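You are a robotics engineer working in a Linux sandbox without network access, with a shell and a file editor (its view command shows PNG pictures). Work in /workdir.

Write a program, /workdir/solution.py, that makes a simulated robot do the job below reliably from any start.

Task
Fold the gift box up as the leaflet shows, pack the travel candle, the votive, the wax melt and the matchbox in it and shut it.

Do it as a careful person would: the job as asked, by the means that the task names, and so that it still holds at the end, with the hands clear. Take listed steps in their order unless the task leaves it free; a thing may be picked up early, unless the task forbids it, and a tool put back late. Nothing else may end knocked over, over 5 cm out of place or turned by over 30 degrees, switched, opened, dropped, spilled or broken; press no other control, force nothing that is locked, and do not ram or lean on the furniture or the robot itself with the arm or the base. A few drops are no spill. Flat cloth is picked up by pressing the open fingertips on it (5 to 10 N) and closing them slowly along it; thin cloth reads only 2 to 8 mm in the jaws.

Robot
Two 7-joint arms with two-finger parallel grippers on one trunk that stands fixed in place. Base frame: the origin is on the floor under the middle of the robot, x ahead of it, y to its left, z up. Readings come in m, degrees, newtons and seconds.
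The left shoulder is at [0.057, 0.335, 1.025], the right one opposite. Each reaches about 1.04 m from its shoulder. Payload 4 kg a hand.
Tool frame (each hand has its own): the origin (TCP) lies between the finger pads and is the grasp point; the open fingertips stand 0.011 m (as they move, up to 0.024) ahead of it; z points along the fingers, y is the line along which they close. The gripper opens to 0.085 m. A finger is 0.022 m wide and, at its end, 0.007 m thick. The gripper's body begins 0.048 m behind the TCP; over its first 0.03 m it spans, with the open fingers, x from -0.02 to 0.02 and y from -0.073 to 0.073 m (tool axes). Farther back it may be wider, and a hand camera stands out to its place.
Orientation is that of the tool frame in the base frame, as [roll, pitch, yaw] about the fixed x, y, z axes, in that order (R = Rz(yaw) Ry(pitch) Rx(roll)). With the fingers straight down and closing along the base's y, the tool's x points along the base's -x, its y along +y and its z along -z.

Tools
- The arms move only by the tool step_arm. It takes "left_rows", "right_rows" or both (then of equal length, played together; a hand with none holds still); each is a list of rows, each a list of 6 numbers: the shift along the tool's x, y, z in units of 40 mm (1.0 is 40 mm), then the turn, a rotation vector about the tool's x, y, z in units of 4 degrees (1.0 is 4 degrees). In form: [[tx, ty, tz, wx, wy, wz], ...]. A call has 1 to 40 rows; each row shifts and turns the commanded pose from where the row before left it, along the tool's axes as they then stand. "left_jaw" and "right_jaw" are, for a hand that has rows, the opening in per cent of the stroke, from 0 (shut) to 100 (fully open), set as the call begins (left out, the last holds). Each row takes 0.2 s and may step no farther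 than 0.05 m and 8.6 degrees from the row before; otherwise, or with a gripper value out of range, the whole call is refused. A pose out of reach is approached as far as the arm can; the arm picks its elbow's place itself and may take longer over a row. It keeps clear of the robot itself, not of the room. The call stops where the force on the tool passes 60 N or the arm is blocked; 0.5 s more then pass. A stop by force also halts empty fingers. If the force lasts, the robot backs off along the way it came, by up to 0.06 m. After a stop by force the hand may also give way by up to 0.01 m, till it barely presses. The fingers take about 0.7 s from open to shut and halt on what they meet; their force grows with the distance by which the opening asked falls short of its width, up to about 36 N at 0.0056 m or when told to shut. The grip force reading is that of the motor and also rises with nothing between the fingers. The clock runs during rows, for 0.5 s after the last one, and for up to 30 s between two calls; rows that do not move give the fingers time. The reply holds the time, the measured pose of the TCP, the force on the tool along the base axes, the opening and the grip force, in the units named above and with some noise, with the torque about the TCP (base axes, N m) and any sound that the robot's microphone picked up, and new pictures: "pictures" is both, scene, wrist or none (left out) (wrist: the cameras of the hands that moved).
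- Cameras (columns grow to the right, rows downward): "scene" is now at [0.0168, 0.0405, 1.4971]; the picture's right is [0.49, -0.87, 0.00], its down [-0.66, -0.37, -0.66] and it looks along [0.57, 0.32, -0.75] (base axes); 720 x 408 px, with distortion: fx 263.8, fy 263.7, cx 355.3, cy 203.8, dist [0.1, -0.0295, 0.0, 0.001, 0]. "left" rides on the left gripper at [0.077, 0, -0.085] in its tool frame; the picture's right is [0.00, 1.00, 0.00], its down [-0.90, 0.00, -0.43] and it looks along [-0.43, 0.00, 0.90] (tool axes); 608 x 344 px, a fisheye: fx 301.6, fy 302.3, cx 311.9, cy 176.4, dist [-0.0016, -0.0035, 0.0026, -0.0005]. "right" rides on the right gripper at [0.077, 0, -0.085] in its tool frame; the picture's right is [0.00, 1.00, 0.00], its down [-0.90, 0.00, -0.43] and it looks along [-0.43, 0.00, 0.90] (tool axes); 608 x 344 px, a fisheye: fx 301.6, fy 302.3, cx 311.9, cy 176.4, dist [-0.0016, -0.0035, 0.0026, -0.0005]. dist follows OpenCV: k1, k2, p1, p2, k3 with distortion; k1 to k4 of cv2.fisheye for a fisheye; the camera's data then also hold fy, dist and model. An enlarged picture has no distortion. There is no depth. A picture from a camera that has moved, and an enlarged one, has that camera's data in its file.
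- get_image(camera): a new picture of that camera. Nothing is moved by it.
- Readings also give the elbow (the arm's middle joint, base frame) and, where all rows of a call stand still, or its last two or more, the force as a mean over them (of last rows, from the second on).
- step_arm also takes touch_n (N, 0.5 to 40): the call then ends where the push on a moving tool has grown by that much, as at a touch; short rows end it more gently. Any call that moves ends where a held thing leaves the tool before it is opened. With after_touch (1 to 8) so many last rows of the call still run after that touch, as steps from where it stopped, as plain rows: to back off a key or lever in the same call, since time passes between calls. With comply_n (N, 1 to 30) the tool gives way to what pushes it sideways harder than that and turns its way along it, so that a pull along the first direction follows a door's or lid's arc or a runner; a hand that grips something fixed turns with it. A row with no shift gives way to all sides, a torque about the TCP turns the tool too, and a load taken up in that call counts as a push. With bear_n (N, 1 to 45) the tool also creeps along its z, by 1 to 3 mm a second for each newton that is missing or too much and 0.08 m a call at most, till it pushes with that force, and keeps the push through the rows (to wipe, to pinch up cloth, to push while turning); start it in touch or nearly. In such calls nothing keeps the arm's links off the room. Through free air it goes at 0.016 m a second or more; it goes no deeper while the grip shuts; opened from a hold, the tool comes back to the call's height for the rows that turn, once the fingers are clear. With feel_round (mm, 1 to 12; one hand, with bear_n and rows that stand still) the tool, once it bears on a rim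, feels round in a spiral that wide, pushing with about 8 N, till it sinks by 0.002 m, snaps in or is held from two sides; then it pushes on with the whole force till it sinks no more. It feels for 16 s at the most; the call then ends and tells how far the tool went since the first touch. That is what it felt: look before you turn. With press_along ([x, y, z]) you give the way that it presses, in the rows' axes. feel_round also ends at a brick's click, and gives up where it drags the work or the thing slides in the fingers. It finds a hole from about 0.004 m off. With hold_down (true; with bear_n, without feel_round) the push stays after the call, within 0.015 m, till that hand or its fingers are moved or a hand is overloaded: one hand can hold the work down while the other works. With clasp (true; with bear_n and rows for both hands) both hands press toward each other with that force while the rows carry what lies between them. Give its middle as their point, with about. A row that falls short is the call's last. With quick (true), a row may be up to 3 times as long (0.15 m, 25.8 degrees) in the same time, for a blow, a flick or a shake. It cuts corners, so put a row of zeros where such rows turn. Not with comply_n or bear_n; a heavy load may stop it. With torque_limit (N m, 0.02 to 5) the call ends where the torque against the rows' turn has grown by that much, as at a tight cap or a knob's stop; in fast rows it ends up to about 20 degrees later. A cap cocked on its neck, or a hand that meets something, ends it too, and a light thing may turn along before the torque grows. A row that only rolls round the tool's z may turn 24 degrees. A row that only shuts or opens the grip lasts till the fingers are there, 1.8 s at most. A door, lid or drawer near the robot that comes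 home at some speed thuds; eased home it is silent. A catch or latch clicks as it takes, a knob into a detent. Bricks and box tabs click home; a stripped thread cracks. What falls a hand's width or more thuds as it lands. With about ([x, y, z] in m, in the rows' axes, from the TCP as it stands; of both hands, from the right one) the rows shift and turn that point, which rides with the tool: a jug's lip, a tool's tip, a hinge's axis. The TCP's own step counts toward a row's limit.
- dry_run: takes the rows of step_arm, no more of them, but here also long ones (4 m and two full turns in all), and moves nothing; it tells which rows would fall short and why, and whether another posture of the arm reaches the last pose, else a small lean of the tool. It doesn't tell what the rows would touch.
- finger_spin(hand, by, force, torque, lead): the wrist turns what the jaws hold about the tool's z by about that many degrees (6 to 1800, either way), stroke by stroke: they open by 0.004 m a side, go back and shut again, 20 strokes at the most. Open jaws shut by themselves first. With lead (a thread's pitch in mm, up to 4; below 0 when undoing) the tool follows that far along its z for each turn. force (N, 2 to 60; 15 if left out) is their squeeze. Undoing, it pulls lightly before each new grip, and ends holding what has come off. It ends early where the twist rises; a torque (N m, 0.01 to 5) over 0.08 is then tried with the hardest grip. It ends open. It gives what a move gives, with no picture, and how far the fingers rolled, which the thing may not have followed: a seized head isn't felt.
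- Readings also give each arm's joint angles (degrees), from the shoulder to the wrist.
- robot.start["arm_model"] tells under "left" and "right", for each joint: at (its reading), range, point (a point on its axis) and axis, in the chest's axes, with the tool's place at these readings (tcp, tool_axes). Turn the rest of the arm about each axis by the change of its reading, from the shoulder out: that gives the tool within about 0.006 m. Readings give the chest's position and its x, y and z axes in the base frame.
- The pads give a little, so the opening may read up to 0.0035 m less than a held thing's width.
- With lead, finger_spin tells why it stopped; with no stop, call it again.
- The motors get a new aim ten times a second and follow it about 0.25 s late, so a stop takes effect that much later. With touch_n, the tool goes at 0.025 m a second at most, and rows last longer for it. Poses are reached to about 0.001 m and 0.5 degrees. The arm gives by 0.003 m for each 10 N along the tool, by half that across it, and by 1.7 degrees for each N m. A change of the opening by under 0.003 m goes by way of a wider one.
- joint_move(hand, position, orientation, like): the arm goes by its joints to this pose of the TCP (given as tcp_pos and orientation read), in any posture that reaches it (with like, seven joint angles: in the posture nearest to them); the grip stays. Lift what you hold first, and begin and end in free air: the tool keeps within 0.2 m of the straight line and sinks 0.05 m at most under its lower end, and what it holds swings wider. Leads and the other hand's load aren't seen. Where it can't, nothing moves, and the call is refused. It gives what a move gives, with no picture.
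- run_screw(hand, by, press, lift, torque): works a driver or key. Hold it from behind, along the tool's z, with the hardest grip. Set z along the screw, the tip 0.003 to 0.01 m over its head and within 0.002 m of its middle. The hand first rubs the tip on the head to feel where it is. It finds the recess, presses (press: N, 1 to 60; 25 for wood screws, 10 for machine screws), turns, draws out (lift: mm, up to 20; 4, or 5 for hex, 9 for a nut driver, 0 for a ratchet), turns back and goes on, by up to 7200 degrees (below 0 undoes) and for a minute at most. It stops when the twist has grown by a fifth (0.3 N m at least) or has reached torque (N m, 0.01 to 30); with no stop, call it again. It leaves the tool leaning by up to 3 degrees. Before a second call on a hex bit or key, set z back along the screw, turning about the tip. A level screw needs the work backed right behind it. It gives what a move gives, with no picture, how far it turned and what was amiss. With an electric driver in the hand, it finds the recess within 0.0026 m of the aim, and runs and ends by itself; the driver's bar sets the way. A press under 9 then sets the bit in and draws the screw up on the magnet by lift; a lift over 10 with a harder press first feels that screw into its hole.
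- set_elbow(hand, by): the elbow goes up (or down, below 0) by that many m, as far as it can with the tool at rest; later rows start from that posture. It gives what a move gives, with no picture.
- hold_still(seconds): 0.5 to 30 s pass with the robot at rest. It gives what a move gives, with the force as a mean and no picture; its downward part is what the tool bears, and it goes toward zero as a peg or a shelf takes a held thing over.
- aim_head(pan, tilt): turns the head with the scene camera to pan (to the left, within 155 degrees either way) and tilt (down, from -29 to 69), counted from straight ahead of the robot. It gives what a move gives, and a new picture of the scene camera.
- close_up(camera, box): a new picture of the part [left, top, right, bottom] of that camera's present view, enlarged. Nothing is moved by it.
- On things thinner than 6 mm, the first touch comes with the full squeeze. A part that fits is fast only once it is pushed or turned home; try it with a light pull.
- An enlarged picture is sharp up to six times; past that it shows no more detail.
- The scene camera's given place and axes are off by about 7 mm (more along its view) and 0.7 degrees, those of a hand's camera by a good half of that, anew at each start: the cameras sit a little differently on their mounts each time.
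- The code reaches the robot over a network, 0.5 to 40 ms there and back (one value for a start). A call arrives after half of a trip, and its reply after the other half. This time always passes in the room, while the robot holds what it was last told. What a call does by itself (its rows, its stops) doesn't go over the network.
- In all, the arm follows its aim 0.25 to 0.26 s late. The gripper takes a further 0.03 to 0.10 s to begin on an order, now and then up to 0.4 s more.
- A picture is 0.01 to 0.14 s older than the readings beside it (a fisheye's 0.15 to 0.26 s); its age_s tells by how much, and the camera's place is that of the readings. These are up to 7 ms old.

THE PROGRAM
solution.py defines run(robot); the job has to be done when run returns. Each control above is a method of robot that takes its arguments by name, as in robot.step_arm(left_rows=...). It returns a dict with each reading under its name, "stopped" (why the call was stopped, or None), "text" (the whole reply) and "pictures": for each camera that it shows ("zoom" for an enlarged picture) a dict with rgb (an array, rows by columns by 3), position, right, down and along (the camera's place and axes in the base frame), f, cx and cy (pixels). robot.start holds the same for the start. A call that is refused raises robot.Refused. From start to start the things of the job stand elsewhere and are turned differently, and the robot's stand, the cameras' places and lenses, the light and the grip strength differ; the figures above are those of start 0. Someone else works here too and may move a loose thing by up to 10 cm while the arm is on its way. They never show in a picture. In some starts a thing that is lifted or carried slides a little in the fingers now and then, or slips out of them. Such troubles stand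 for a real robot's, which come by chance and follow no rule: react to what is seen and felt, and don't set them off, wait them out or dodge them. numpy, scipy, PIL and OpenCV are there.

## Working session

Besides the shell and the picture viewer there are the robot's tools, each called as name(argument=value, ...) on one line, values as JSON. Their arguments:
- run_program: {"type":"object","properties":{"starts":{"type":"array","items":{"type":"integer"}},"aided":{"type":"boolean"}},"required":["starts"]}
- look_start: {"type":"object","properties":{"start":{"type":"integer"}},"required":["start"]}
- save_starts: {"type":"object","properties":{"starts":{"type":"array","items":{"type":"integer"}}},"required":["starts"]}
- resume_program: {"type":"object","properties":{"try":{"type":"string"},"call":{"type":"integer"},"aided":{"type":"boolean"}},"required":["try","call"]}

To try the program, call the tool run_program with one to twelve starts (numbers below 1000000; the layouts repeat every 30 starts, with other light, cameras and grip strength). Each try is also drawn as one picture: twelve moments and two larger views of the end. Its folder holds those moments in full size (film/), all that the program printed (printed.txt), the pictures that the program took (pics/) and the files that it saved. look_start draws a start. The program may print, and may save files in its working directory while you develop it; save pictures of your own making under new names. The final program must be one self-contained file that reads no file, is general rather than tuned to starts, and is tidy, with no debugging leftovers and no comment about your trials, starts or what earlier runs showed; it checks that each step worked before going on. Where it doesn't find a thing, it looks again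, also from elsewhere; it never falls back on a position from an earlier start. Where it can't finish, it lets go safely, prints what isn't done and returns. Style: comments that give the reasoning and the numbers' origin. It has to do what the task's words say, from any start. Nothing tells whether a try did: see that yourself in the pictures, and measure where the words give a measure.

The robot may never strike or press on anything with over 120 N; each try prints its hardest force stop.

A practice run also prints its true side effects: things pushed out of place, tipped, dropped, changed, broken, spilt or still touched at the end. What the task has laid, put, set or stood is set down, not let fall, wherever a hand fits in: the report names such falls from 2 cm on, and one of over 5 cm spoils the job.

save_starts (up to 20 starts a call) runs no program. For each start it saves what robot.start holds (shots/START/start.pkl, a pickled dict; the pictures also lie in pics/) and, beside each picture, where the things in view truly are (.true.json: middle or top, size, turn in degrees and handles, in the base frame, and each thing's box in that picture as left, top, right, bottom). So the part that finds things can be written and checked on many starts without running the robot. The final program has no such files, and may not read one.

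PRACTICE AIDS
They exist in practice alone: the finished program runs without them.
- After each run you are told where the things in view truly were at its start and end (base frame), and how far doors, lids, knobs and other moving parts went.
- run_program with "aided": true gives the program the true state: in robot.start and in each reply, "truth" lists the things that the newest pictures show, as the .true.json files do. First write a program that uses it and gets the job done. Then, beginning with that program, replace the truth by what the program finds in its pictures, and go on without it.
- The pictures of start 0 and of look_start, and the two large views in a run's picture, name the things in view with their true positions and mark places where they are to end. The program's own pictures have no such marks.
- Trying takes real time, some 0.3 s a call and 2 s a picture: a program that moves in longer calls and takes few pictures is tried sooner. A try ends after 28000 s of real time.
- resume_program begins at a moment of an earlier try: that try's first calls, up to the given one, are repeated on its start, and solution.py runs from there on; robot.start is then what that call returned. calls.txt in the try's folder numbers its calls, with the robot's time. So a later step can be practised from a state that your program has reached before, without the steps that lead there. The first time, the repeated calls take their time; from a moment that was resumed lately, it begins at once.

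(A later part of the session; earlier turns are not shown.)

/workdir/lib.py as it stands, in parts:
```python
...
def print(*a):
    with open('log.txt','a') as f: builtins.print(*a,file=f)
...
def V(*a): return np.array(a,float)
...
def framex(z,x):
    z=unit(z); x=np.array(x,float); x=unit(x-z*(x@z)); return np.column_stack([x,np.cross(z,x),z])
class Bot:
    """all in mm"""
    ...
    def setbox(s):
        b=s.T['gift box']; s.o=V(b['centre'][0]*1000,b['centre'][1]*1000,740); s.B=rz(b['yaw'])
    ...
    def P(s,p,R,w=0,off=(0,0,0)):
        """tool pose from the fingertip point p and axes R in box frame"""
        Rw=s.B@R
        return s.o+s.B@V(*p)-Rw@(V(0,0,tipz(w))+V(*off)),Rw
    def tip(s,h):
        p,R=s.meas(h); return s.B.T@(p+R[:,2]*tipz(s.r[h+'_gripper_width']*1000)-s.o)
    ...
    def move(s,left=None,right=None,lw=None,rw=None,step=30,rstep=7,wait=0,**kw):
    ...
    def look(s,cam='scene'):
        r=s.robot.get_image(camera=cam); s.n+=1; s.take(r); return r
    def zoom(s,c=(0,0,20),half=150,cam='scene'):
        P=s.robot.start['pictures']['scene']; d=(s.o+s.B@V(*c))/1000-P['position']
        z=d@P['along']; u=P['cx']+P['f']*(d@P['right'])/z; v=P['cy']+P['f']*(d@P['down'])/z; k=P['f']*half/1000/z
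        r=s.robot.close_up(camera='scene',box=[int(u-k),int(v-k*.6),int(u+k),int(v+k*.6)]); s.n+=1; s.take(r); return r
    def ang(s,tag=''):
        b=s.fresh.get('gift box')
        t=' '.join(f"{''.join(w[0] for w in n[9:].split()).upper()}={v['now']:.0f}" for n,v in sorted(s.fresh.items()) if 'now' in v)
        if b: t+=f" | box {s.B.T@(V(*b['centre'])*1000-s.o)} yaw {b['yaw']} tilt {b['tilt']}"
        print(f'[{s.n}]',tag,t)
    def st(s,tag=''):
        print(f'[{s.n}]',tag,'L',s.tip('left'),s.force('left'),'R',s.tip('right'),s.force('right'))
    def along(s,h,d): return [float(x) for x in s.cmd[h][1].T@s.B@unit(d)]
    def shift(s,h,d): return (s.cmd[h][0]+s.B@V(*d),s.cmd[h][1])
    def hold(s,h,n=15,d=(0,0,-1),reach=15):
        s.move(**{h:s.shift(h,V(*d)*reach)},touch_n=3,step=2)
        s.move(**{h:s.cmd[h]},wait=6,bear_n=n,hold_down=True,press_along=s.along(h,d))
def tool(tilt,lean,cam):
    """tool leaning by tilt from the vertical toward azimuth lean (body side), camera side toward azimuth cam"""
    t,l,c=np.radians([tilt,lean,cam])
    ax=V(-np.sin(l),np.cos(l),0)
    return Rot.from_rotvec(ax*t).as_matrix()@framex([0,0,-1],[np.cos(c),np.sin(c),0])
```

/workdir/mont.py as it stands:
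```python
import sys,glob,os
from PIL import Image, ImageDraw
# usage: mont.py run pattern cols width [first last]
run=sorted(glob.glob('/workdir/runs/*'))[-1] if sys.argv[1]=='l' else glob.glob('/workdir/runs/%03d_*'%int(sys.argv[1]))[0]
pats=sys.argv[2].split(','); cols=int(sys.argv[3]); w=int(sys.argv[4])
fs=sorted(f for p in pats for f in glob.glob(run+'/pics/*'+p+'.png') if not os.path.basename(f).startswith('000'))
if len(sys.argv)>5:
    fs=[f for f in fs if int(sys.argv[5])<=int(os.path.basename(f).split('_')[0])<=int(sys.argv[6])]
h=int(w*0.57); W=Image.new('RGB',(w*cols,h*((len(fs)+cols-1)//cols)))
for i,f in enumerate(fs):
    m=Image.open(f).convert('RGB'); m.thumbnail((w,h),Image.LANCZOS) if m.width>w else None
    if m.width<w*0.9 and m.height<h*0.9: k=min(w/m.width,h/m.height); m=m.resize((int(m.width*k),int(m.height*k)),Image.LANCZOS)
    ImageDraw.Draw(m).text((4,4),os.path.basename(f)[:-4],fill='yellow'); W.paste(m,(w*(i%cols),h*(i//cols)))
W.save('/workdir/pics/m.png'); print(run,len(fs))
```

```bash
cd /workdir; ./L
```

```text
[1] above L [-28.3  -1.3  10.8] [ 0.5  0.1 -0.5] R [126.3  -0.9  39.5] [ 0.1  0.3 -0.2]
  STOP stopped in row 7 (left hand): the force on the tool changed by as much []
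[3] hold L [-29.7  -0.4   2.7] [-1.5 -3.8 17.3] R [126.3  -1.3  39.8] [-0.1 -0.1  0.2]
===== 0 -90
  STOP stopped in row 8 (right hand): the force on the tool changed by as muc []
[5] table L [-29.6  -0.2   2.7] [-1.3 -4.1 20.4] R [121.3  -1.4  -0.4] [-0.4  1.   0.9]
[6] edge L [-29.6  -0.2   2.7] [-1.7 -4.3 20.1] R [112.8  -1.7  -0.3] [ 1.4 -0.1  1.6]
[7] rest L [-29.6  -0.1   2.7] [-1.6 -4.1 20.1] R [112.8  -1.7  -0.3] [ 1.2  0.2 -0.3]
[8] up L [-29.6  -0.1   2.7] [-1.1 -3.2 19.9] R [112.2  -1.2   2.6] [ 5.1 -0.5 -1.9]
[9] up L [-29.6  -0.    2.7] [-1.2 -4.7 19.5] R [107.4  -1.1   7.4] [-1.3 -0.2  0.1]
[10] up L [-29.6  -0.    2.7] [-1.7 -4.2 20.3] R [98.3 -1.3 11.1] [-0.5  0.3  0.3]
[11]  BW=0 FW=0 IW=-0 LBE=0 LFE=0 LS=0 RBE=0 RFE=-0 RS=0 WT=-0 | box [0. 0. 1.] yaw -96.0 tilt 0
[13] released BW=0 FW=0 IW=-0 LBE=0 LFE=0 LS=0 RBE=0 RFE=-0 RS=0 WT=-0 | box [0. 0. 1.] yaw -96.0 tilt 0
===== 6 -90
  STOP stopped in row 7 (right hand): the force on the tool changed by as muc []
[15] table L [-29.6   0.1   2.7] [-0.5 -2.9 20.5] R [120.4  -1.2   0.1] [-0.9  0.4  1.2]
[16] edge L [-29.5   0.2   2.7] [-1.6 -3.8 19.9] R [111.5  -1.7   0.2] [ 1.6 -0.2  2.8]
[17] rest L [-29.5   0.2   2.7] [-1.7 -3.6 19.9] R [111.6  -1.6   0.2] [ 1.6 -0.3  2.7]
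[18] up L [-29.5   0.2   2.7] [-1.  -3.6 20.6] R [106.6  -1.    3.9] [ 0.1 -0.3 -0.8]
[19] up L [-29.5   0.4   2.9] [-1.5 -3.3 19.4] R [95.7 -1.2  7.7] [-0.1 -0.4  0.4]
[20] up L [-29.5   0.4   2.9] [-1.  -2.7 19.7] R [84.8 -1.3 11.9] [-0.5  0.2 -0.4]
[21]  BW=0 FW=0 IW=-0 LBE=0 LFE=0 LS=0 RBE=0 RFE=0 RS=0 WT=-0 | box [0. 0. 1.] yaw -96.0 tilt 0
[23] released BW=0 FW=0 IW=-0 LBE=0 LFE=0 LS=0 RBE=0 RFE=0 RS=0 WT=-0 | box [0. 0. 1.] yaw -96.0 tilt 0
===== -6 -90
  STOP stopped in row 6 (right hand): the force on the tool changed by as muc []
[25] table L [-29.4   0.5   2.9] [-0.8 -3.5 20. ] R [121.8  -1.3   0.2] [ 0.6 -0.3 -0.5]
[26] edge L [-29.4   0.5   2.9] [-1.3 -3.3 19.8] R [112.8  -1.    0. ] [1.8 0.8 1.5]
[27] rest L [-29.4   0.6   2.9] [-1.3 -3.2 19.7] R [112.7  -1.1   0. ] [2.1 1.  0.2]
[28] up L [-29.4   0.6   2.9] [-1.2 -3.8 19.8] R [112.5  -1.2   2.8] [ 5.1  2.3 -1.4]
[29] up L [-29.5   0.6   2.9] [-0.3 -2.8 19.5] R [108.9  -1.3   8.5] [0.2 0.2 0. ]
[30] up L [-29.4   0.6   2.9] [-2.1 -2.8 19.2] R [98.1 -1.  12.3] [0.9 0.7 0.1]
[31]  BW=0 FW=0 IW=-0 LBE=0 LFE=0 LS=0 RBE=0 RFE=0 RS=0 WT=-0 | box [0. 0. 1.] yaw -96.0 tilt 0
[33] released BW=0 FW=0 IW=-0 LBE=0 LFE=0 LS=0 RBE=0 RFE=0 RS=0 WT=-0 | box [0. 0. 1.] yaw -96.0 tilt 0
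===== 0 0
  STOP stopped in row 9 (right hand): the force on the tool changed by as muc []
[35] table L [-29.4   0.7   2.9] [-1.7 -2.9 19.1] R [123.4  -2.   -0.3] [-0.4  0.4  0.3]
[36] edge L [-29.4   0.8   2.9] [-1.1 -2.7 19.6] R [117.8  -2.1  -0.3] [ 5.5 -0.5  1.9]
[37] rest L [-29.4   0.8   2.9] [-1.4 -3.  19.6] R [117.7  -2.   -0.3] [ 5.6 -0.6  1.9]
[38] up L [-29.4   0.9   2.9] [-1.2 -3.3 20.1] R [117.7  -1.9   1.6] [ 5.6 -0.4 -1. ]
[39] up L [-29.5   0.9   2.9] [-0.9 -2.8 20.5] R [116.9  -2.1   5.8] [ 2.9  1.2 -1.5]
[40] up L [-29.5   0.9   2.9] [-0.7 -2.6 20.1] R [110.   -1.2  10.9] [-0.2  0.8  0.1]
[41]  BW=0 FW=0 IW=-0 LBE=0 LFE=0 LS=0 RBE=0 RFE=0 RS=0 WT=-0 | box [-0.1  1.   1. ] yaw -96.0 tilt 0
[43] released BW=0 FW=0 IW=-0 LBE=0 LFE=0 LS=0 RBE=0 RFE=0 RS=0 WT=-0 | box [-0.1  1.   1. ] yaw -96.0 tilt 0
```

```bash
cd /workdir; cat > e1.py <<'E'
def run(robot):
    b=Bot(robot); b.setbox()
    RL=tool(25,180,-90)
    b.move(left=b.P((-30,0,12),RL),right=b.P((125,0,40),tool(0,0,-90)),lw=0,rw=0,wait=2); b.st('above')
    b.hold('left',30); b.st('hold')
    for tilt,cam,F,da in ((0,-90,10,5),(0,0,10,5),(0,-90,16,5),(0,0,16,5)):
        print('=====',tilt,cam,F,da)
        RR=tool(tilt,0,cam); ht=7 if cam else 11
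        b.move(right=b.P((111+ht,0,6),RR),wait=1)
        b.move(right=b.shift('right',(0,0,-14)),touch_n=3,step=1.5); b.st('table')
        b.move(right=b.shift('right',(-5,0,0)),bear_n=2,press_along=b.along('right',(0,0,-1)),step=1,wait=1); b.st('edge')
        b.move(right=b.cmd['right'],bear_n=F,press_along=b.along('right',(-1,0,0)),wait=6); b.st('push')
        b.move(right=b.cmd['right'],wait=2); b.st('rest')
        way=[b.shift('right',(-35*(1-np.cos(t))-(F*0.1),0,35*np.sin(t))) for t in np.radians(np.arange(0,31,da))]
        b.move(right=way); b.st('up')
        b.zoom((70,0,20),110); b.ang()
        if b.fresh['gift box right side']['now']>3: break
    p=b.tip('right')
    for x,z in ((95,17),(88,20),(80,22),(70,24),(62,20)):
        b.move(right=b.P((x+ht-7,0,z),RR),step=3,wait=3); b.st(); b.zoom((70,0,20),110); b.ang()
        b.move(right=b.P((125,0,z),RR),step=6,wait=3); b.look(); b.ang('released')
        a=np.radians(b.fresh['gift box right side']['now'])
        b.move(right=b.P((125,0,max(1,35*np.sin(a)-8)),RR),step=6)
        b.move(right=b.P((71.5+35*np.cos(a)+ht,0,max(1,35*np.sin(a)-8)),RR),step=6)
    b.robot.hold_still(seconds=20); b.look(); b.ang('20s')
E
cat lib.py e1.py > solution.py
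```

```text
(no output)
```

run_program(starts=[1], aided=true)

```text
start 1: the program ran to its end; ended at 77 s after 42 calls; force stops 0; side effects: gift is still touched; gift right side is still touched; picture: runs/008_start1/film.png
truly, at the start (base frame, m): gift box middle [0.456, -0.012, 0.741], turned -96.0 degrees; travel candle middle [0.413, 0.299, 0.753], turned 32.0 degrees; gift box inside top [0.457, -0.013, 0.743], turned -96.0 degrees; votive middle [0.376, -0.165, 0.754], turned -50.0 degrees; wax melt middle [0.503, 0.171, 0.749], turned 31.0 degrees; matchbox middle [0.425, -0.25, 0.748], turned -29.0 degrees; gift box left side middle [0.466, 0.076, 0.741], turned to 0.0 degrees (shut 90.0, open 0.0); gift box left front ear middle [0.384, 0.085, 0.741], turned to 0.0 degrees (shut 90.0, open 0.0); gift box right side middle [0.446, -0.101, 0.741], turned to 0.0 degrees (shut 90.0, open 0.0); gift box left back ear middle [0.546, 0.067, 0.741], turned to 0.0 degrees (shut 90.0, open 0.0); gift box right front ear middle [0.364, -0.091, 0.741], turned to 0.0 degrees (shut 90.0, open 0.0); gift box right back ear middle [0.526, -0.11, 0.741], turned to 0.0 degrees (shut 90.0, open 0.0); gift box front wall middle [0.374, -0.003, 0.741], turned to -0.0 degrees (shut 90.0, open 0.0); gift box wall top middle [0.354, -0.001, 0.741], turned to 0.0 degrees (shut 90.0, open 0.0); gift box inner wall middle [0.333, 0.001, 0.741], turned to 0.0 degrees (shut 90.0, open 0.0); gift box back wall middle [0.537, -0.021, 0.741], turned to -0.0 degrees (shut 90.0, open 0.0)
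truly, at the end (base frame, m): gift box middle [0.46, -0.01, 0.741], turned -97.0 degrees; travel candle middle [0.413, 0.299, 0.753], turned 32.0 degrees; gift box inside top [0.461, -0.01, 0.743], turned -97.0 degrees; votive middle [0.376, -0.165, 0.754], turned -50.0 degrees; wax melt middle [0.503, 0.171, 0.749], turned 31.0 degrees; matchbox middle [0.425, -0.25, 0.748], turned -29.0 degrees; gift box right side middle [0.452, -0.081, 0.759], turned to 89.6 degrees (shut 90.0, open 0.0); gift box left side middle [0.47, 0.079, 0.742], turned to 0.2 degrees (shut 90.0, open 0.0); gift box right front ear middle [0.37, -0.072, 0.759], turned to -0.3 degrees (shut 90.0, open 0.0); gift box right back ear middle [0.532, -0.09, 0.759], turned to -0.3 degrees (shut 90.0, open 0.0); gift box front wall middle [0.378, -0.001, 0.742], turned to 0.0 degrees (shut 90.0, open 0.0); gift box back wall middle [0.541, -0.019, 0.741], turned to 0.1 degrees (shut 90.0, open 0.0); gift box left back ear middle [0.55, 0.069, 0.742], turned to 0.2 degrees (shut 90.0, open 0.0); gift box left front ear middle [0.388, 0.088, 0.742], turned to 0.0 degrees (shut 90.0, open 0.0); gift box wall top middle [0.358, 0.002, 0.742], turned to -0.0 degrees (shut 90.0, open 0.0); gift box inner wall middle [0.337, 0.004, 0.742], turned to -0.0 degrees (shut 90.0, open 0.0)
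truly, parts that move: gift box left side turns from 90 (shut) to 0 (open) degrees: 0 at the start, 0 to 0.2 on the way, 0.2 at the end; gift box left front ear turns from 90 (shut) to 0 (open) degrees: 0 at the start, 0 to 0 on the way, 0 at the end; gift box right side turns from 90 (shut) to 0 (open) degrees: 0 at the start, 0 to 134.2 on the way, 89.6 at the end; gift box left back ear turns from 90 (shut) to 0 (open) degrees: 0 at the start, 0 to 0.2 on the way, 0.2 at the end; gift box right front ear turns from 90 (shut) to 0 (open) degrees: 0 at the start, -0.3 to 0 on the way, -0.3 at the end; gift box right back ear turns from 90 (shut) to 0 (open) degrees: 0 at the start, -0.3 to 0.1 on the way, -0.3 at the end; gift box front wall turns from 90 (shut) to 0 (open) degrees: -0 at the start, -0 to -0 on the way, 0 at the end; gift box wall top turns from 90 (shut) to 0 (open) degrees: 0 at the start, 0 to 0 on the way, -0 at the end
```

```bash
cd /workdir; ./L
```

```text
[1] above L [-28.3  -1.3  10.8] [ 0.5  0.1 -0.5] R [126.3  -0.9  39.5] [ 0.1  0.3 -0.2]
  STOP stopped in row 7 (left hand): the force on the tool changed by as much []
[3] hold L [-29.7  -0.4   2.5] [-3.1 -5.6 24.7] R [126.3  -1.4  39.9] [-0.1 -0.1  0.2]
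===== 0 -90 10 5
  STOP stopped in row 6 (right hand): the force on the tool changed by as muc []
[5] table L [-29.5  -0.1   2.5] [-4.7 -6.1 29.2] R [118.9  -1.7  -0.2] [-0.3  0.1 -0.3]
[6] edge L [-29.5  -0.1   2.5] [-4.8 -5.7 29.2] R [115.1  -1.2  -0.2] [2.1 0.  2.6]
[7] push L [-29.4  -0.    2.5] [-4.6 -6.8 29. ] R [111.9  -1.6  -0.3] [ 7.1 -0.2  3.8]
[8] rest L [-29.5   0.1   2.5] [-4.8 -6.1 28.9] R [111.9  -1.6  -0.3] [ 9.6 -0.1  4.6]
[9] up L [-29.5   0.2   2.5] [-4.8 -6.9 29.3] R [108.5  -1.6  13.2] [12.6  1.  -0.1]
[10]  BW=0 FW=0 IW=-0 LBE=0 LFE=0 LS=0 RBE=0 RFE=-0 RS=23 WT=-0 | box [0. 0. 1.] yaw -96.0 tilt 0
[11]  L [-32.5   1.5   2.9] [-7.8 -4.8 29.1] R [103.   -0.3  16. ] [21.4  0.8  6.3]
[12]  BW=0 FW=0 IW=-0 LBE=0 LFE=0 LS=0 RBE=0 RFE=-0 RS=29 WT=-0 | box [-2.2  1.8  1. ] yaw -96.0 tilt 0
[14] released BW=0 FW=0 IW=-0 LBE=0 LFE=0 LS=0 RBE=0 RFE=-0 RS=10 WT=-0 | box [-2.2  1.8  1. ] yaw -96.0 tilt 0
[17]  L [-34.5   2.8   2.8] [-10.8  -3.7  29.1] R [84.5 -0.1 29.1] [ 9.5 -3.8 23.6]
[18]  BW=0 FW=0 IW=-0 LBE=0 LFE=0 LS=0 RBE=0 RFE=-0 RS=80 WT=-0 | box [-5.3  2.5  1. ] yaw -97.0 tilt 0
[20] released BW=0 FW=0 IW=-0 LBE=0 LFE=0 LS=0 RBE=0 RFE=-0 RS=39 WT=-0 | box [-4.3  2.6  1. ] yaw -97.0 tilt 0
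[23]  L [-33.7   2.8   2.8] [-9.7 -3.4 29.4] R [77.2 -1.6 18.6] [ 4.3 -0.9 -1.4]
[24]  BW=0 FW=0 IW=-0 LBE=0 LFE=0 LS=0 RBE=0 RFE=-0 RS=99 WT=-0 | box [-4.3  2.6  1. ] yaw -97.0 tilt 0
[26] released BW=0 FW=0 IW=-0 LBE=0 LFE=0 LS=0 RBE=0 RFE=-0 RS=50 WT=-0 | box [-4.3  2.6  1. ] yaw -97.0 tilt 0
[29]  L [-33.1   3.2   2.8] [-8.5 -2.9 28.7] R [65.7 -1.2 22. ] [ 4.1 -0.1 -0.3]
[30]  BW=0 FW=0 IW=-0 LBE=0 LFE=0 LS=0 RBE=0 RFE=-0 RS=118 WT=-0 | box [-3.3  2.7  1. ] yaw -97.0 tilt 0
[32] released BW=0 FW=0 IW=-0 LBE=0 LFE=0 LS=0 RBE=0 RFE=-0 RS=61 WT=-0 | box [-3.3  2.7  1. ] yaw -97.0 tilt 0
[35]  L [-32.7   3.4   2.8] [-7.7 -2.9 28.5] R [57.2 -1.1 19.5] [4.2 0.3 0.5]
[36]  BW=0 FW=0 IW=-0 LBE=0 LFE=0 LS=0 RBE=-0 RFE=-0 RS=134 WT=-0 | box [-3.3  2.7  1. ] yaw -97.0 tilt 0
[38] released BW=0 FW=0 IW=-0 LBE=0 LFE=0 LS=0 RBE=-0 RFE=-0 RS=70 WT=-0 | box [-3.3  2.7  1. ] yaw -97.0 tilt 0
[41] 20s BW=0 FW=0 IW=-0 LBE=0 LFE=0 LS=0 RBE=-0 RFE=-0 RS=90 WT=-0 | box [-2.4  3.8  1. ] yaw -97.0 tilt 0
```

```bash
cd /workdir; cat >> lib.py <<'E'
def arc(b,R,hinge,out,ht,L,angs,F=0,p0=None):
    pass
E
cat > e1.py <<'E'
def run(robot):
    b=Bot(robot); b.setbox()
    RL=tool(30,180,-90)
    RR=tool(0,0,-90); ht=7
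    b.move(left=b.P((-45,0,12),RL),right=b.P((118,0,10),RR),lw=0,rw=0,wait=2); b.st('above')
    b.hold('left',30); b.st('hold')
    b.move(right=b.shift('right',(0,0,-14)),touch_n=3,step=1.5); b.st('table')
    b.move(right=b.shift('right',(-5,0,0)),bear_n=2,press_along=b.along('right',(0,0,-1)),step=1,wait=1); b.st('edge')
    b.move(right=b.cmd['right'],bear_n=10,press_along=b.along('right',(-1,0,0)),wait=6); b.st('push')
    p0=b.cmd['right']
    for rng in ((5,10,15,20),(25,30,35),(40,45,50),(55,60,65)):
        way=[(p0[0]+b.B@V(-35*(1-np.cos(t))-1,0,35*np.sin(t)),p0[1]) for t in np.radians(rng)]
        b.move(right=way,wait=2); b.st('up'); b.look(); b.ang(rng[-1])
    def rel(tag):
        p=b.tip('right')
        b.move(right=[b.P((p[0]+10,0,max(p[2],22)),RR),b.P((90,0,26),RR),b.P((115,0,22),RR)],step=6,wait=3); b.look(); b.ang('released '+tag)
    b.move(right=[b.P((85,0,22),RR),b.P((62,0,20),RR)],step=4,wait=3); b.st(); b.look(); b.ang()
    rel('1')
    robot.hold_still(seconds=20); b.look(); b.ang('20s')
    b.move(right=[b.P((85,0,22),RR),b.P((62,0,20),RR)],step=4,wait=3); b.st(); b.look(); b.ang()
    rel('2')
    b.move(right=[b.P((85,0,22),RR),b.P((62,0,20),RR)],step=4,wait=3); b.st(); b.look(); b.ang()
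    b.r=robot.hold_still(seconds=25); b.st('held')
    rel('long')
    for z in (14,10,7,4):
        b.move(right=[b.P((85,0,22),RR),b.P((55,0,20),RR)],step=6)
        b.move(right=[b.P((45,0,z),RR)],step=2,wait=3); b.st(); b.zoom((70,0,20),110); b.ang()
        rel(str(z))
E
cat lib.py e1.py > solution.py
```

```text
(no output)
```

run_program(starts=[1], aided=true)

```text
start 1: the program ran to its end; ended at 124 s after 49 calls; force stops 0; side effects: gift is still touched; picture: runs/009_start1/film.png
truly, at the start (base frame, m): gift box middle [0.456, -0.012, 0.741], turned -96.0 degrees; travel candle middle [0.413, 0.299, 0.753], turned 32.0 degrees; gift box inside top [0.457, -0.013, 0.743], turned -96.0 degrees; votive middle [0.376, -0.165, 0.754], turned -50.0 degrees; wax melt middle [0.503, 0.171, 0.749], turned 31.0 degrees; matchbox middle [0.425, -0.25, 0.748], turned -29.0 degrees; gift box left side middle [0.466, 0.076, 0.741], turned to 0.0 degrees (shut 90.0, open 0.0); gift box left front ear middle [0.384, 0.085, 0.741], turned to 0.0 degrees (shut 90.0, open 0.0); gift box right side middle [0.446, -0.101, 0.741], turned to 0.0 degrees (shut 90.0, open 0.0); gift box left back ear middle [0.546, 0.067, 0.741], turned to 0.0 degrees (shut 90.0, open 0.0); gift box right front ear middle [0.364, -0.091, 0.741], turned to 0.0 degrees (shut 90.0, open 0.0); gift box right back ear middle [0.526, -0.11, 0.741], turned to 0.0 degrees (shut 90.0, open 0.0); gift box front wall middle [0.374, -0.003, 0.741], turned to -0.0 degrees (shut 90.0, open 0.0); gift box wall top middle [0.354, -0.001, 0.741], turned to 0.0 degrees (shut 90.0, open 0.0); gift box inner wall middle [0.333, 0.001, 0.741], turned to 0.0 degrees (shut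 90.0, open 0.0); gift box back wall middle [0.537, -0.021, 0.741], turned to -0.0 degrees (shut 90.0, open 0.0)
truly, at the end (base frame, m): gift box middle [0.459, -0.012, 0.741], turned -96.0 degrees; travel candle middle [0.413, 0.299, 0.753], turned 32.0 degrees; gift box inside top [0.46, -0.013, 0.743], turned -96.0 degrees; votive middle [0.376, -0.165, 0.754], turned -50.0 degrees; wax melt middle [0.503, 0.171, 0.749], turned 31.0 degrees; matchbox middle [0.425, -0.25, 0.748], turned -29.0 degrees; gift box left side middle [0.469, 0.076, 0.742], turned to 0.2 degrees (shut 90.0, open 0.0); gift box right side middle [0.45, -0.086, 0.759], turned to 80.6 degrees (shut 90.0, open 0.0); gift box right front ear middle [0.373, -0.092, 0.756], turned to -41.5 degrees (shut 90.0, open 0.0); gift box right back ear middle [0.524, -0.108, 0.756], turned to -41.6 degrees (shut 90.0, open 0.0); gift box left front ear middle [0.387, 0.085, 0.742], turned to 0.0 degrees (shut 90.0, open 0.0); gift box left back ear middle [0.549, 0.067, 0.742], turned to 0.2 degrees (shut 90.0, open 0.0); gift box front wall middle [0.377, -0.003, 0.742], turned to 0.1 degrees (shut 90.0, open 0.0); gift box back wall middle [0.54, -0.022, 0.741], turned to 0.2 degrees (shut 90.0, open 0.0); gift box wall top middle [0.357, -0.001, 0.742], turned to -0.0 degrees (shut 90.0, open 0.0); gift box inner wall middle [0.336, 0.001, 0.742], turned to -0.0 degrees (shut 90.0, open 0.0)
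truly, parts that move: gift box left side turns from 90 (shut) to 0 (open) degrees: 0 at the start, 0 to 0.2 on the way, 0.2 at the end; gift box left front ear turns from 90 (shut) to 0 (open) degrees: 0 at the start, 0 to 0 on the way, 0 at the end; gift box right side turns from 90 (shut) to 0 (open) degrees: 0 at the start, 0 to 160.7 on the way, 80.6 at the end; gift box left back ear turns from 90 (shut) to 0 (open) degrees: 0 at the start, 0 to 0.2 on the way, 0.2 at the end; gift box right front ear turns from 90 (shut) to 0 (open) degrees: 0 at the start, -78.9 to 0 on the way, -41.5 at the end; gift box right back ear turns from 90 (shut) to 0 (open) degrees: 0 at the start, -78.9 to 0.1 on the way, -41.6 at the end; gift box front wall turns from 90 (shut) to 0 (open) degrees: -0 at the start, -0 to 0.1 on the way, 0.1 at the end; gift box wall top turns from 90 (shut) to 0 (open) degrees: 0 at the start, 0 to 0 on the way, -0 at the end
```

```bash
cd /workdir; ./L | sed -e 's/BW=.*RS=/RS=/'
```

```text
[1] above L [-43.8  -1.6  10.4] [ 0.6  0.1 -0.4] R [118.1  -0.5   9.9] [ 0.1  0.3 -0.3]
  STOP stopped in row 6 (left hand): the force on the tool changed by as much []
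[3] hold L [-44.4  -0.8   2.8] [-4.2 -5.6 24.6] R [118.1  -0.8  10.4] [-0.1 -0.1  0.2]
  STOP stopped in row 10 (right hand): the force on the tool changed by as mu []
[4] table L [-44.2  -0.7   2.8] [-4.8 -6.4 30.8] R [118.2  -0.7  -0.3] [ 0.2  0.7 -0.2]
[5] edge L [-44.2  -0.6   2.8] [-4.7 -5.7 29.5] R [113.6  -0.8  -0.4] [0.9 0.8 2. ]
[6] push L [-44.2  -0.5   2.8] [-4.7 -6.  29.3] R [112.1  -0.9  -0.3] [8.  0.2 3.9]
[7] up L [-44.3  -0.4   2.8] [-5.2 -6.2 29.5] R [110.6  -1.    8.1] [11.1  2.1 -1. ]
[8] 20 RS=14 WT=-0 | box [1.  0.1 1. ] yaw -97.0 tilt 0
[9] up L [-44.4  -0.3   2.8] [-5.1 -5.8 29.2] R [106.5  -1.1  17.2] [11.6  1.4  1.1]
[10] 35 RS=31 WT=-0 | box [0. 0. 1.] yaw -97.0 tilt 0
[11] up L [-44.4  -0.3   2.8] [-5.1 -5.9 29.2] R [98.1 -0.7 26.5] [10.6 -1.4  6. ]
[12] 50 RS=52 WT=-0 | box [0. 0. 1.] yaw -97.0 tilt 0
[13] up L [-44.5   0.    2.9] [-4.8 -5.4 29.6] R [87.3 -0.6 33.1] [ 6.4 -0.3  6.6]
[14] 65 RS=73 WT=-0 | box [0. 0. 1.] yaw -97.0 tilt 0
[15]  L [-44.4   0.1   2.9] [-5.  -5.6 29. ] R [58.  -0.1 20.9] [4.  0.4 4. ]
[16]  RS=135 WT=-0 | box [0. 0. 1.] yaw -97.0 tilt 0
[18] released 1 RS=60 WT=-0 | box [0. 0. 1.] yaw -97.0 tilt 0
[19] 20s RS=60 WT=-0 | box [0.9 1.1 1. ] yaw -97.0 tilt 0
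[20]  L [-43.6   0.7   3. ] [-3.5 -4.2 28.5] R [58.8 -0.5 19.8] [6.9 0.6 1.9]
[21]  RS=137 WT=-0 | box [0.9 1.1 1. ] yaw -97.0 tilt 0
[23] released 2 RS=76 WT=-0 | box [0.9 1.1 1. ] yaw -97.0 tilt 0
[24]  L [-43.5   0.9   3.1] [-3.3 -4.3 28.8] R [58.4 -1.  20.5] [5.5 0.6 2.1]
[25]  RS=136 WT=-0 | box [0.9 1.1 1. ] yaw -97.0 tilt 0
[25] held L [-43.7   1.5   3. ] [-3.3 -3.8 28.5] R [57.9 -0.8 20.6] [5.2 0.6 1.8]
[27] released long RS=65 WT=-0 | box [0.8 2.1 1. ] yaw -97.0 tilt 0
[29]  L [-44.5   2.    3. ] [-4.8 -3.2 28.1] R [45.5  1.2 16.6] [16.4 -1.6  9.7]
[30]  RS=154 WT=-0 | box [-0.2  2.   1. ] yaw -96.0 tilt 0
[32] released 14 RS=77 WT=-0 | box [-0.2  2.   1. ] yaw -96.0 tilt 0
[34]  L [-44.4   2.3   3. ] [-4.3 -3.  28.4] R [44.3  0.  13.8] [ 9.7 -1.5  8.2]
[35]  RS=159 WT=-0 | box [-0.2  2.   1. ] yaw -96.0 tilt 0
[37] released 10 RS=79 WT=-0 | box [-0.2  2.   1. ] yaw -96.0 tilt 0
[39]  L [-44.3   2.4   3. ] [-3.4 -3.1 29.6] R [44.1 -0.2 13.1] [ 9.7 -2.4  9.9]
[40]  RS=160 WT=-0 | box [-0.3  3.   1. ] yaw -96.0 tilt 0
[42] released 7 RS=80 WT=-0 | box [-0.3  3.   1. ] yaw -96.0 tilt 0
[44]  L [-44.2   2.6   3. ] [-3.2 -2.5 29.5] R [42.6 -0.7 13.1] [ 8.4 -3.  15.6]
[45]  RS=161 WT=-0 | box [-0.3  3.   1. ] yaw -96.0 tilt 0
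[47] released 4 RS=81 WT=-0 | box [-0.3  3.   1. ] yaw -96.0 tilt 0
```

```bash
cd /workdir; ./L | grep RS= | sed -e 's/BW=.*RBE=/RBE=/' -e 's/WT.*//'; python3 mont.py l zoom 2 600
```

```text
[8] 20 RBE=0 RFE=-0 RS=14 
[10] 35 RBE=0 RFE=-0 RS=31 
[12] 50 RBE=0 RFE=-0 RS=52 
[14] 65 RBE=0 RFE=-0 RS=73 
[16]  RBE=-2 RFE=-2 RS=135 
[18] released 1 RBE=-1 RFE=-1 RS=60 
[19] 20s RBE=-1 RFE=-1 RS=60 
[21]  RBE=-5 RFE=-5 RS=137 
[23] released 2 RBE=-1 RFE=-1 RS=76 
[25]  RBE=-2 RFE=-2 RS=136 
[27] released long RBE=-1 RFE=-1 RS=65 
[30]  RBE=-53 RFE=-53 RS=154 
[32] released 14 RBE=-28 RFE=-27 RS=77 
[35]  RBE=-74 RFE=-74 RS=159 
[37] released 10 RBE=-35 RFE=-35 RS=79 
[40]  RBE=-76 RFE=-76 RS=160 
[42] released 7 RBE=-39 RFE=-39 RS=80 
[45]  RBE=-79 RFE=-79 RS=161 
[47] released 4 RBE=-42 RFE=-42 RS=81 
/workdir/runs/009_start1 4
```

View /workdir/pics/m.png

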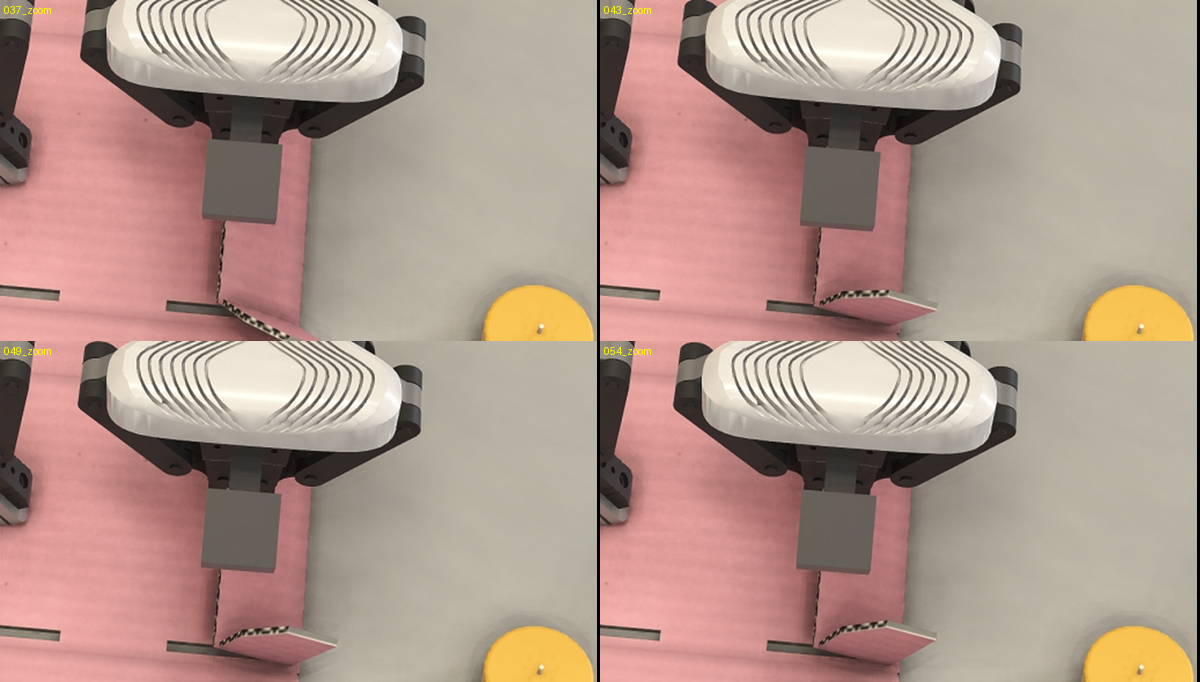

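```bash
cd /workdir; python3 - <<'E'
s=open('lib.py').read()
s=s[:s.index('def arc(')]
s+='''
UP=V(0,0,1)
def az(d): return np.degrees(np.arctan2(d[1],d[0]))
def other(h): return 'left' if h=='right' else 'right'
def go(b,h,way,w=None,**kw):
    if w is not None: kw[h[0]+'w']=w
    return b.move(**{h:way},**kw)
def lift(b,h,dz=70):
    go(b,h,b.shift(h,(0,0,dz)),step=15)
def catch(b,h,H,o,L,R,F=10,top=65,ht=7):
    """H hinge point, o outward; leaves the flap at about top degrees"""
    go(b,h,[b.P(H+o*(L+ht+5)+UP*50,R),b.P(H+o*(L+ht+5)+UP*6,R)],w=0,wait=1)
    go(b,h,b.shift(h,(0,0,-12)),touch_n=3,step=2)
    go(b,h,b.shift(h,-o*5),bear_n=2,press_along=b.along(h,-UP),step=1,wait=1)
    go(b,h,b.cmd[h],bear_n=F,press_along=b.along(h,-o),wait=6); b.st('push')
    p0=b.cmd[h]
    way=[(p0[0]+b.B@(-o*(L*(1-np.cos(t))+1)+UP*L*np.sin(t)),p0[1]) for t in np.radians(np.arange(5,top+1,5))]
    go(b,h,way); b.st('up')
def side(b,h,sx):
    o=V(sx,0,0); H=V(sx*71.5,0,0); R=tool(0,0,-90)
    catch(b,h,H,o,35,R,top=55)
    go(b,h,[b.P(H+o*14+UP*24,R),b.P(H-o*11.5+UP*20,R)],step=4,wait=1); b.st('over')
    go(b,h,[b.P(H+o*14+UP*22,R),b.P(H+o*40+UP*22,R)],step=4)
def ear(b,h,sx,sy,a=68,look=False):
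    a=np.radians(a); t=V(sx*np.cos(a),0,np.sin(a)); u=V(sx*np.sin(a),0,-np.cos(a)); v=V(0,sy,0); O=V(sx*71.5,sy*60.7,1.5)
    R=framex(-t,(0,-1,0)); w=45
    def P(uu,vv,tt,w=w): return b.P(O+u*(uu+w/2)+v*vv+t*tt,R,w)
    go(b,h,[P(20,24,70),P(20,24,17)],w=w,wait=1)
    go(b,h,[P(-14,24,13),P(-16,5,12),P(-14,-19,12)],step=5,wait=1); b.st('swept')
    if look: b.zoom((70*sx,0,20),110); b.ang()
    go(b,h,P(-3,-19,12,3),w=0,step=4,wait=3); b.st('pinched'); print('   width',b.r[h+'_gripper_width'])
    if look: b.zoom((70*sx,0,20),110); b.ang()
    go(b,h,P(-14,-19,12),w=w,step=4,wait=1)
    go(b,h,[P(-16,5,14),P(-16,20,45),P(-16,20,70)],step=6)
'''
open('lib.py','w').write(s)
E
cat > e1.py <<'E'
def run(robot):
    b=Bot(robot); b.setbox()
    for h,sx in (('right',1),('left',-1)):
        g=other(h); RH=tool(28,90+90*sx,-90)
        b.move(**{g:b.P((-38*sx,0,70),RH),h:b.P((125*sx,0,80),tool(0,0,-90))},lw=0,rw=0)
        go(b,g,b.P((-38*sx,0,12),RH))
        b.hold(g,28)
        side(b,h,sx); b.look(); b.ang('side')
        lift(b,h)
        for sy in (-1,1):
            ear(b,h,sx,sy,look=sx==1); b.zoom((0,0,20),150); b.ang('ear')
        lift(b,g)
E
cat lib.py e1.py > solution.py
```

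```text
(no output)
```

run_program(starts=[1], aided=true)

```text
start 1: the program ran to its end; ended at 103 s after 56 calls; force stops 0; side effects: none; picture: runs/010_start1/film.png
truly, at the start (base frame, m): gift box middle [0.456, -0.012, 0.741], turned -96.0 degrees; travel candle middle [0.413, 0.299, 0.753], turned 32.0 degrees; gift box inside top [0.457, -0.013, 0.743], turned -96.0 degrees; votive middle [0.376, -0.165, 0.754], turned -50.0 degrees; wax melt middle [0.503, 0.171, 0.749], turned 31.0 degrees; matchbox middle [0.425, -0.25, 0.748], turned -29.0 degrees; gift box left side middle [0.466, 0.076, 0.741], turned to 0.0 degrees (shut 90.0, open 0.0); gift box left front ear middle [0.384, 0.085, 0.741], turned to 0.0 degrees (shut 90.0, open 0.0); gift box right side middle [0.446, -0.101, 0.741], turned to 0.0 degrees (shut 90.0, open 0.0); gift box left back ear middle [0.546, 0.067, 0.741], turned to 0.0 degrees (shut 90.0, open 0.0); gift box right front ear middle [0.364, -0.091, 0.741], turned to 0.0 degrees (shut 90.0, open 0.0); gift box right back ear middle [0.526, -0.11, 0.741], turned to 0.0 degrees (shut 90.0, open 0.0); gift box front wall middle [0.374, -0.003, 0.741], turned to -0.0 degrees (shut 90.0, open 0.0); gift box wall top middle [0.354, -0.001, 0.741], turned to 0.0 degrees (shut 90.0, open 0.0); gift box inner wall middle [0.333, 0.001, 0.741], turned to 0.0 degrees (shut 90.0, open 0.0); gift box back wall middle [0.537, -0.021, 0.741], turned to -0.0 degrees (shut 90.0, open 0.0)
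truly, at the end (base frame, m): gift box middle [0.438, -0.013, 0.741], turned -94.0 degrees; travel candle middle [0.413, 0.299, 0.753], turned 32.0 degrees; gift box inside top [0.44, -0.014, 0.743], turned -94.0 degrees; votive middle [0.431, -0.125, 0.754], turned -51.0 degrees; wax melt middle [0.503, 0.171, 0.749], turned 31.0 degrees; matchbox middle [0.425, -0.25, 0.748], turned -29.0 degrees; gift box right side middle [0.432, -0.092, 0.758], turned to 65.0 degrees (shut 90.0, open 0.0); gift box left back ear middle [0.503, 0.042, 0.765], turned to 92.1 degrees (shut 90.0, open 0.0); gift box right front ear middle [0.374, -0.068, 0.766], turned to 91.1 degrees (shut 90.0, open 0.0); gift box right back ear middle [0.513, -0.098, 0.757], turned to 1.3 degrees (shut 90.0, open 0.0); gift box left lid wing middle [0.604, 0.054, 0.742], turned to -0.0 degrees (shut 90.0, open 0.0); gift box back wall middle [0.52, -0.02, 0.742], turned to 0.1 degrees (shut 90.0, open 0.0); gift box left side middle [0.444, 0.065, 0.758], turned to 66.8 degrees (shut 90.0, open 0.0); gift box front wall middle [0.357, -0.007, 0.742], turned to 0.2 degrees (shut 90.0, open 0.0); gift box lid middle [0.596, -0.026, 0.742], turned to -0.1 degrees (shut 90.0, open 0.0); gift box wall top middle [0.336, -0.006, 0.742], turned to -0.0 degrees (shut 90.0, open 0.0)
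truly, parts that move: gift box left side turns from 90 (shut) to 0 (open) degrees: 0 at the start, 0 to 135.8 on the way, 66.8 at the end; gift box left front ear turns from 90 (shut) to 0 (open) degrees: 0 at the start, -3.5 to 1.3 on the way, 1.3 at the end; gift box right side turns from 90 (shut) to 0 (open) degrees: 0 at the start, 0 to 136.7 on the way, 65 at the end; gift box left back ear turns from 90 (shut) to 0 (open) degrees: 0 at the start, -2.5 to 172 on the way, 92.1 at the end; gift box right front ear turns from 90 (shut) to 0 (open) degrees: 0 at the start, -4.1 to 172 on the way, 91.1 at the end; gift box right back ear turns from 90 (shut) to 0 (open) degrees: 0 at the start, -4.1 to 8.8 on the way, 1.3 at the end; gift box front wall turns from 90 (shut) to 0 (open) degrees: -0 at the start, -0 to 0.2 on the way, 0.2 at the end; gift box wall top turns from 90 (shut) to 0 (open) degrees: 0 at the start, 0 to 0 on the way, -0 at the end
```

```bash
cd /workdir; ./L | grep -v STOP.*changed; python3 mont.py l zoom 3 520
```

```text
[8] push L [-36.8   0.4   3. ] [-4.2 -5.5 27.2] R [112.7  -1.2  -0.1] [ 8.1 -0.3  4.2]
[9] up L [-37.    0.6   3. ] [-4.2 -4.8 28.3] R [95.9 -1.1 28.9] [ 9.2 -0.6  8. ]
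[10] over L [-36.9   0.5   3. ] [-4.8 -5.5 27.7] R [57.6 -0.6 20.3] [5.2 0.6 5.1]
[12] side BW=0 FW=0 IW=-0 LBE=0 LFE=0 LS=0 RBE=-1 RFE=-1 RS=71 WT=-0 | box [0.9 1.1 1. ] yaw -96.0 tilt 0
[15] swept L [-36.5   1.    3. ] [-3.8 -4.2 27. ] R [ 77.6 -44.   10.4] [-0.1 -2.3  4.6]
[16]  BW=0 FW=0 IW=-0 LBE=0 LFE=0 LS=0 RBE=-1 RFE=156 RS=78 WT=-0 | box [0.9 1.1 1. ] yaw -96.0 tilt 0
[17] pinched L [-36.4   1.1   3. ] [-3.8 -4.7 26.8] R [ 71.2 -42.5  13.3] [4.2 1.  0.7]
   width 0.033
[18]  BW=0 FW=0 IW=-0 LBE=0 LFE=0 LS=0 RBE=-1 RFE=172 RS=93 WT=-0 | box [0.9 1.1 1. ] yaw -96.0 tilt 0
[21] ear BW=0 FW=0 IW=-0 LBE=0 LFE=0 LS=0 RBE=-1 RFE=91 RS=67 WT=-0 | box [0.9 1.1 1. ] yaw -96.0 tilt 0
[23] swept L [-33.6  -2.1   2.9] [-0.7 -8.2 29. ] R [80.7 49.1 11.8] [ 4.6 10.6  1.2]
[24]  BW=0 FW=0 LBE=1 LFE=0 LS=0 RBE=1 RFE=91 RLW=-0 RS=93 WT=-0 | box [ 3.9 -8.6  1. ] yaw -104.0 tilt 0
[25] pinched L [-33.8  -2.1   2.9] [-0.9 -8.1 29.2] R [76.4 47.8 13.3] [11.   8.6  2.1]
   width 0.0321
[26]  BW=0 FW=0 LBE=1 LFE=0 LS=0 RBE=9 RFE=91 RLW=-0 RS=84 WT=-0 | box [ 3.9 -8.6  1. ] yaw -105.0 tilt 0
[29] ear BW=0 FW=0 LBE=1 LFE=0 LS=0 RBE=1 RFE=91 RLW=-0 RS=71 WT=-0 | box [ 3.9 -8.6  1. ] yaw -105.0 tilt 0
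[38] push L [-109.8    1.1   -0.1] [-7.6 -0.3  4. ] R [30.2 -1.3  3.1] [ 5.8 -5.3 28.4]
[39] up L [-93.7   0.2  28.3] [-9.7 -2.4  4.8] R [30.4 -1.2  3.1] [ 6.5 -4.4 27.8]
[40] over L [-57.8   0.4  18.6] [-6.1 -1.1  3.3] R [30.3 -0.4  2.9] [ 5.3 -3.6 28.1]
[42] side BW=0 FW=0 IW=-0 LBE=-1 LFE=-1 LS=70 RBE=1 RFE=91 RS=65 WT=-0 | box [ 2.7 -6.8  1. ] yaw -105.0 tilt 0
[45] swept L [-77.7 -41.3   8.8] [-1.1 -2.8  4.4] R [29.9 -0.1  2.9] [ 4.1 -3.4 28.5]
[46] pinched L [-73.9 -44.2   6.3] [-9.5 -4.1 -2.7] R [31.5 -0.2  2.9] [ 6.8 -3.1 29. ]
   width 0.0054
[49] ear BW=0 FW=0 IW=-0 LBE=-1 LFE=1 LS=70 RBE=1 RFE=91 RS=65 WT=-0 | box [ 3.8 -7.6  1. ] yaw -103.0 tilt 0
[51] swept L [-81.   51.9  10.8] [-4.4 12.4 -1. ] R [27.8 -6.   2.9] [  2.1 -10.1  30.6]
[52] pinched L [-74.4  47.   12. ] [-10.    4.8   0.3] R [27.9 -5.9  2.9] [ 2.4 -9.8 29.4]
   width 0.0035
[55] ear BW=0 FW=0 IW=-0 LBE=92 LLW=-0 LS=67 RBE=1 RFE=91 RS=65 WT=-0 | box [  1.9 -17.9   1. ] yaw -94.0 tilt 0
/workdir/runs/010_start1 8
```

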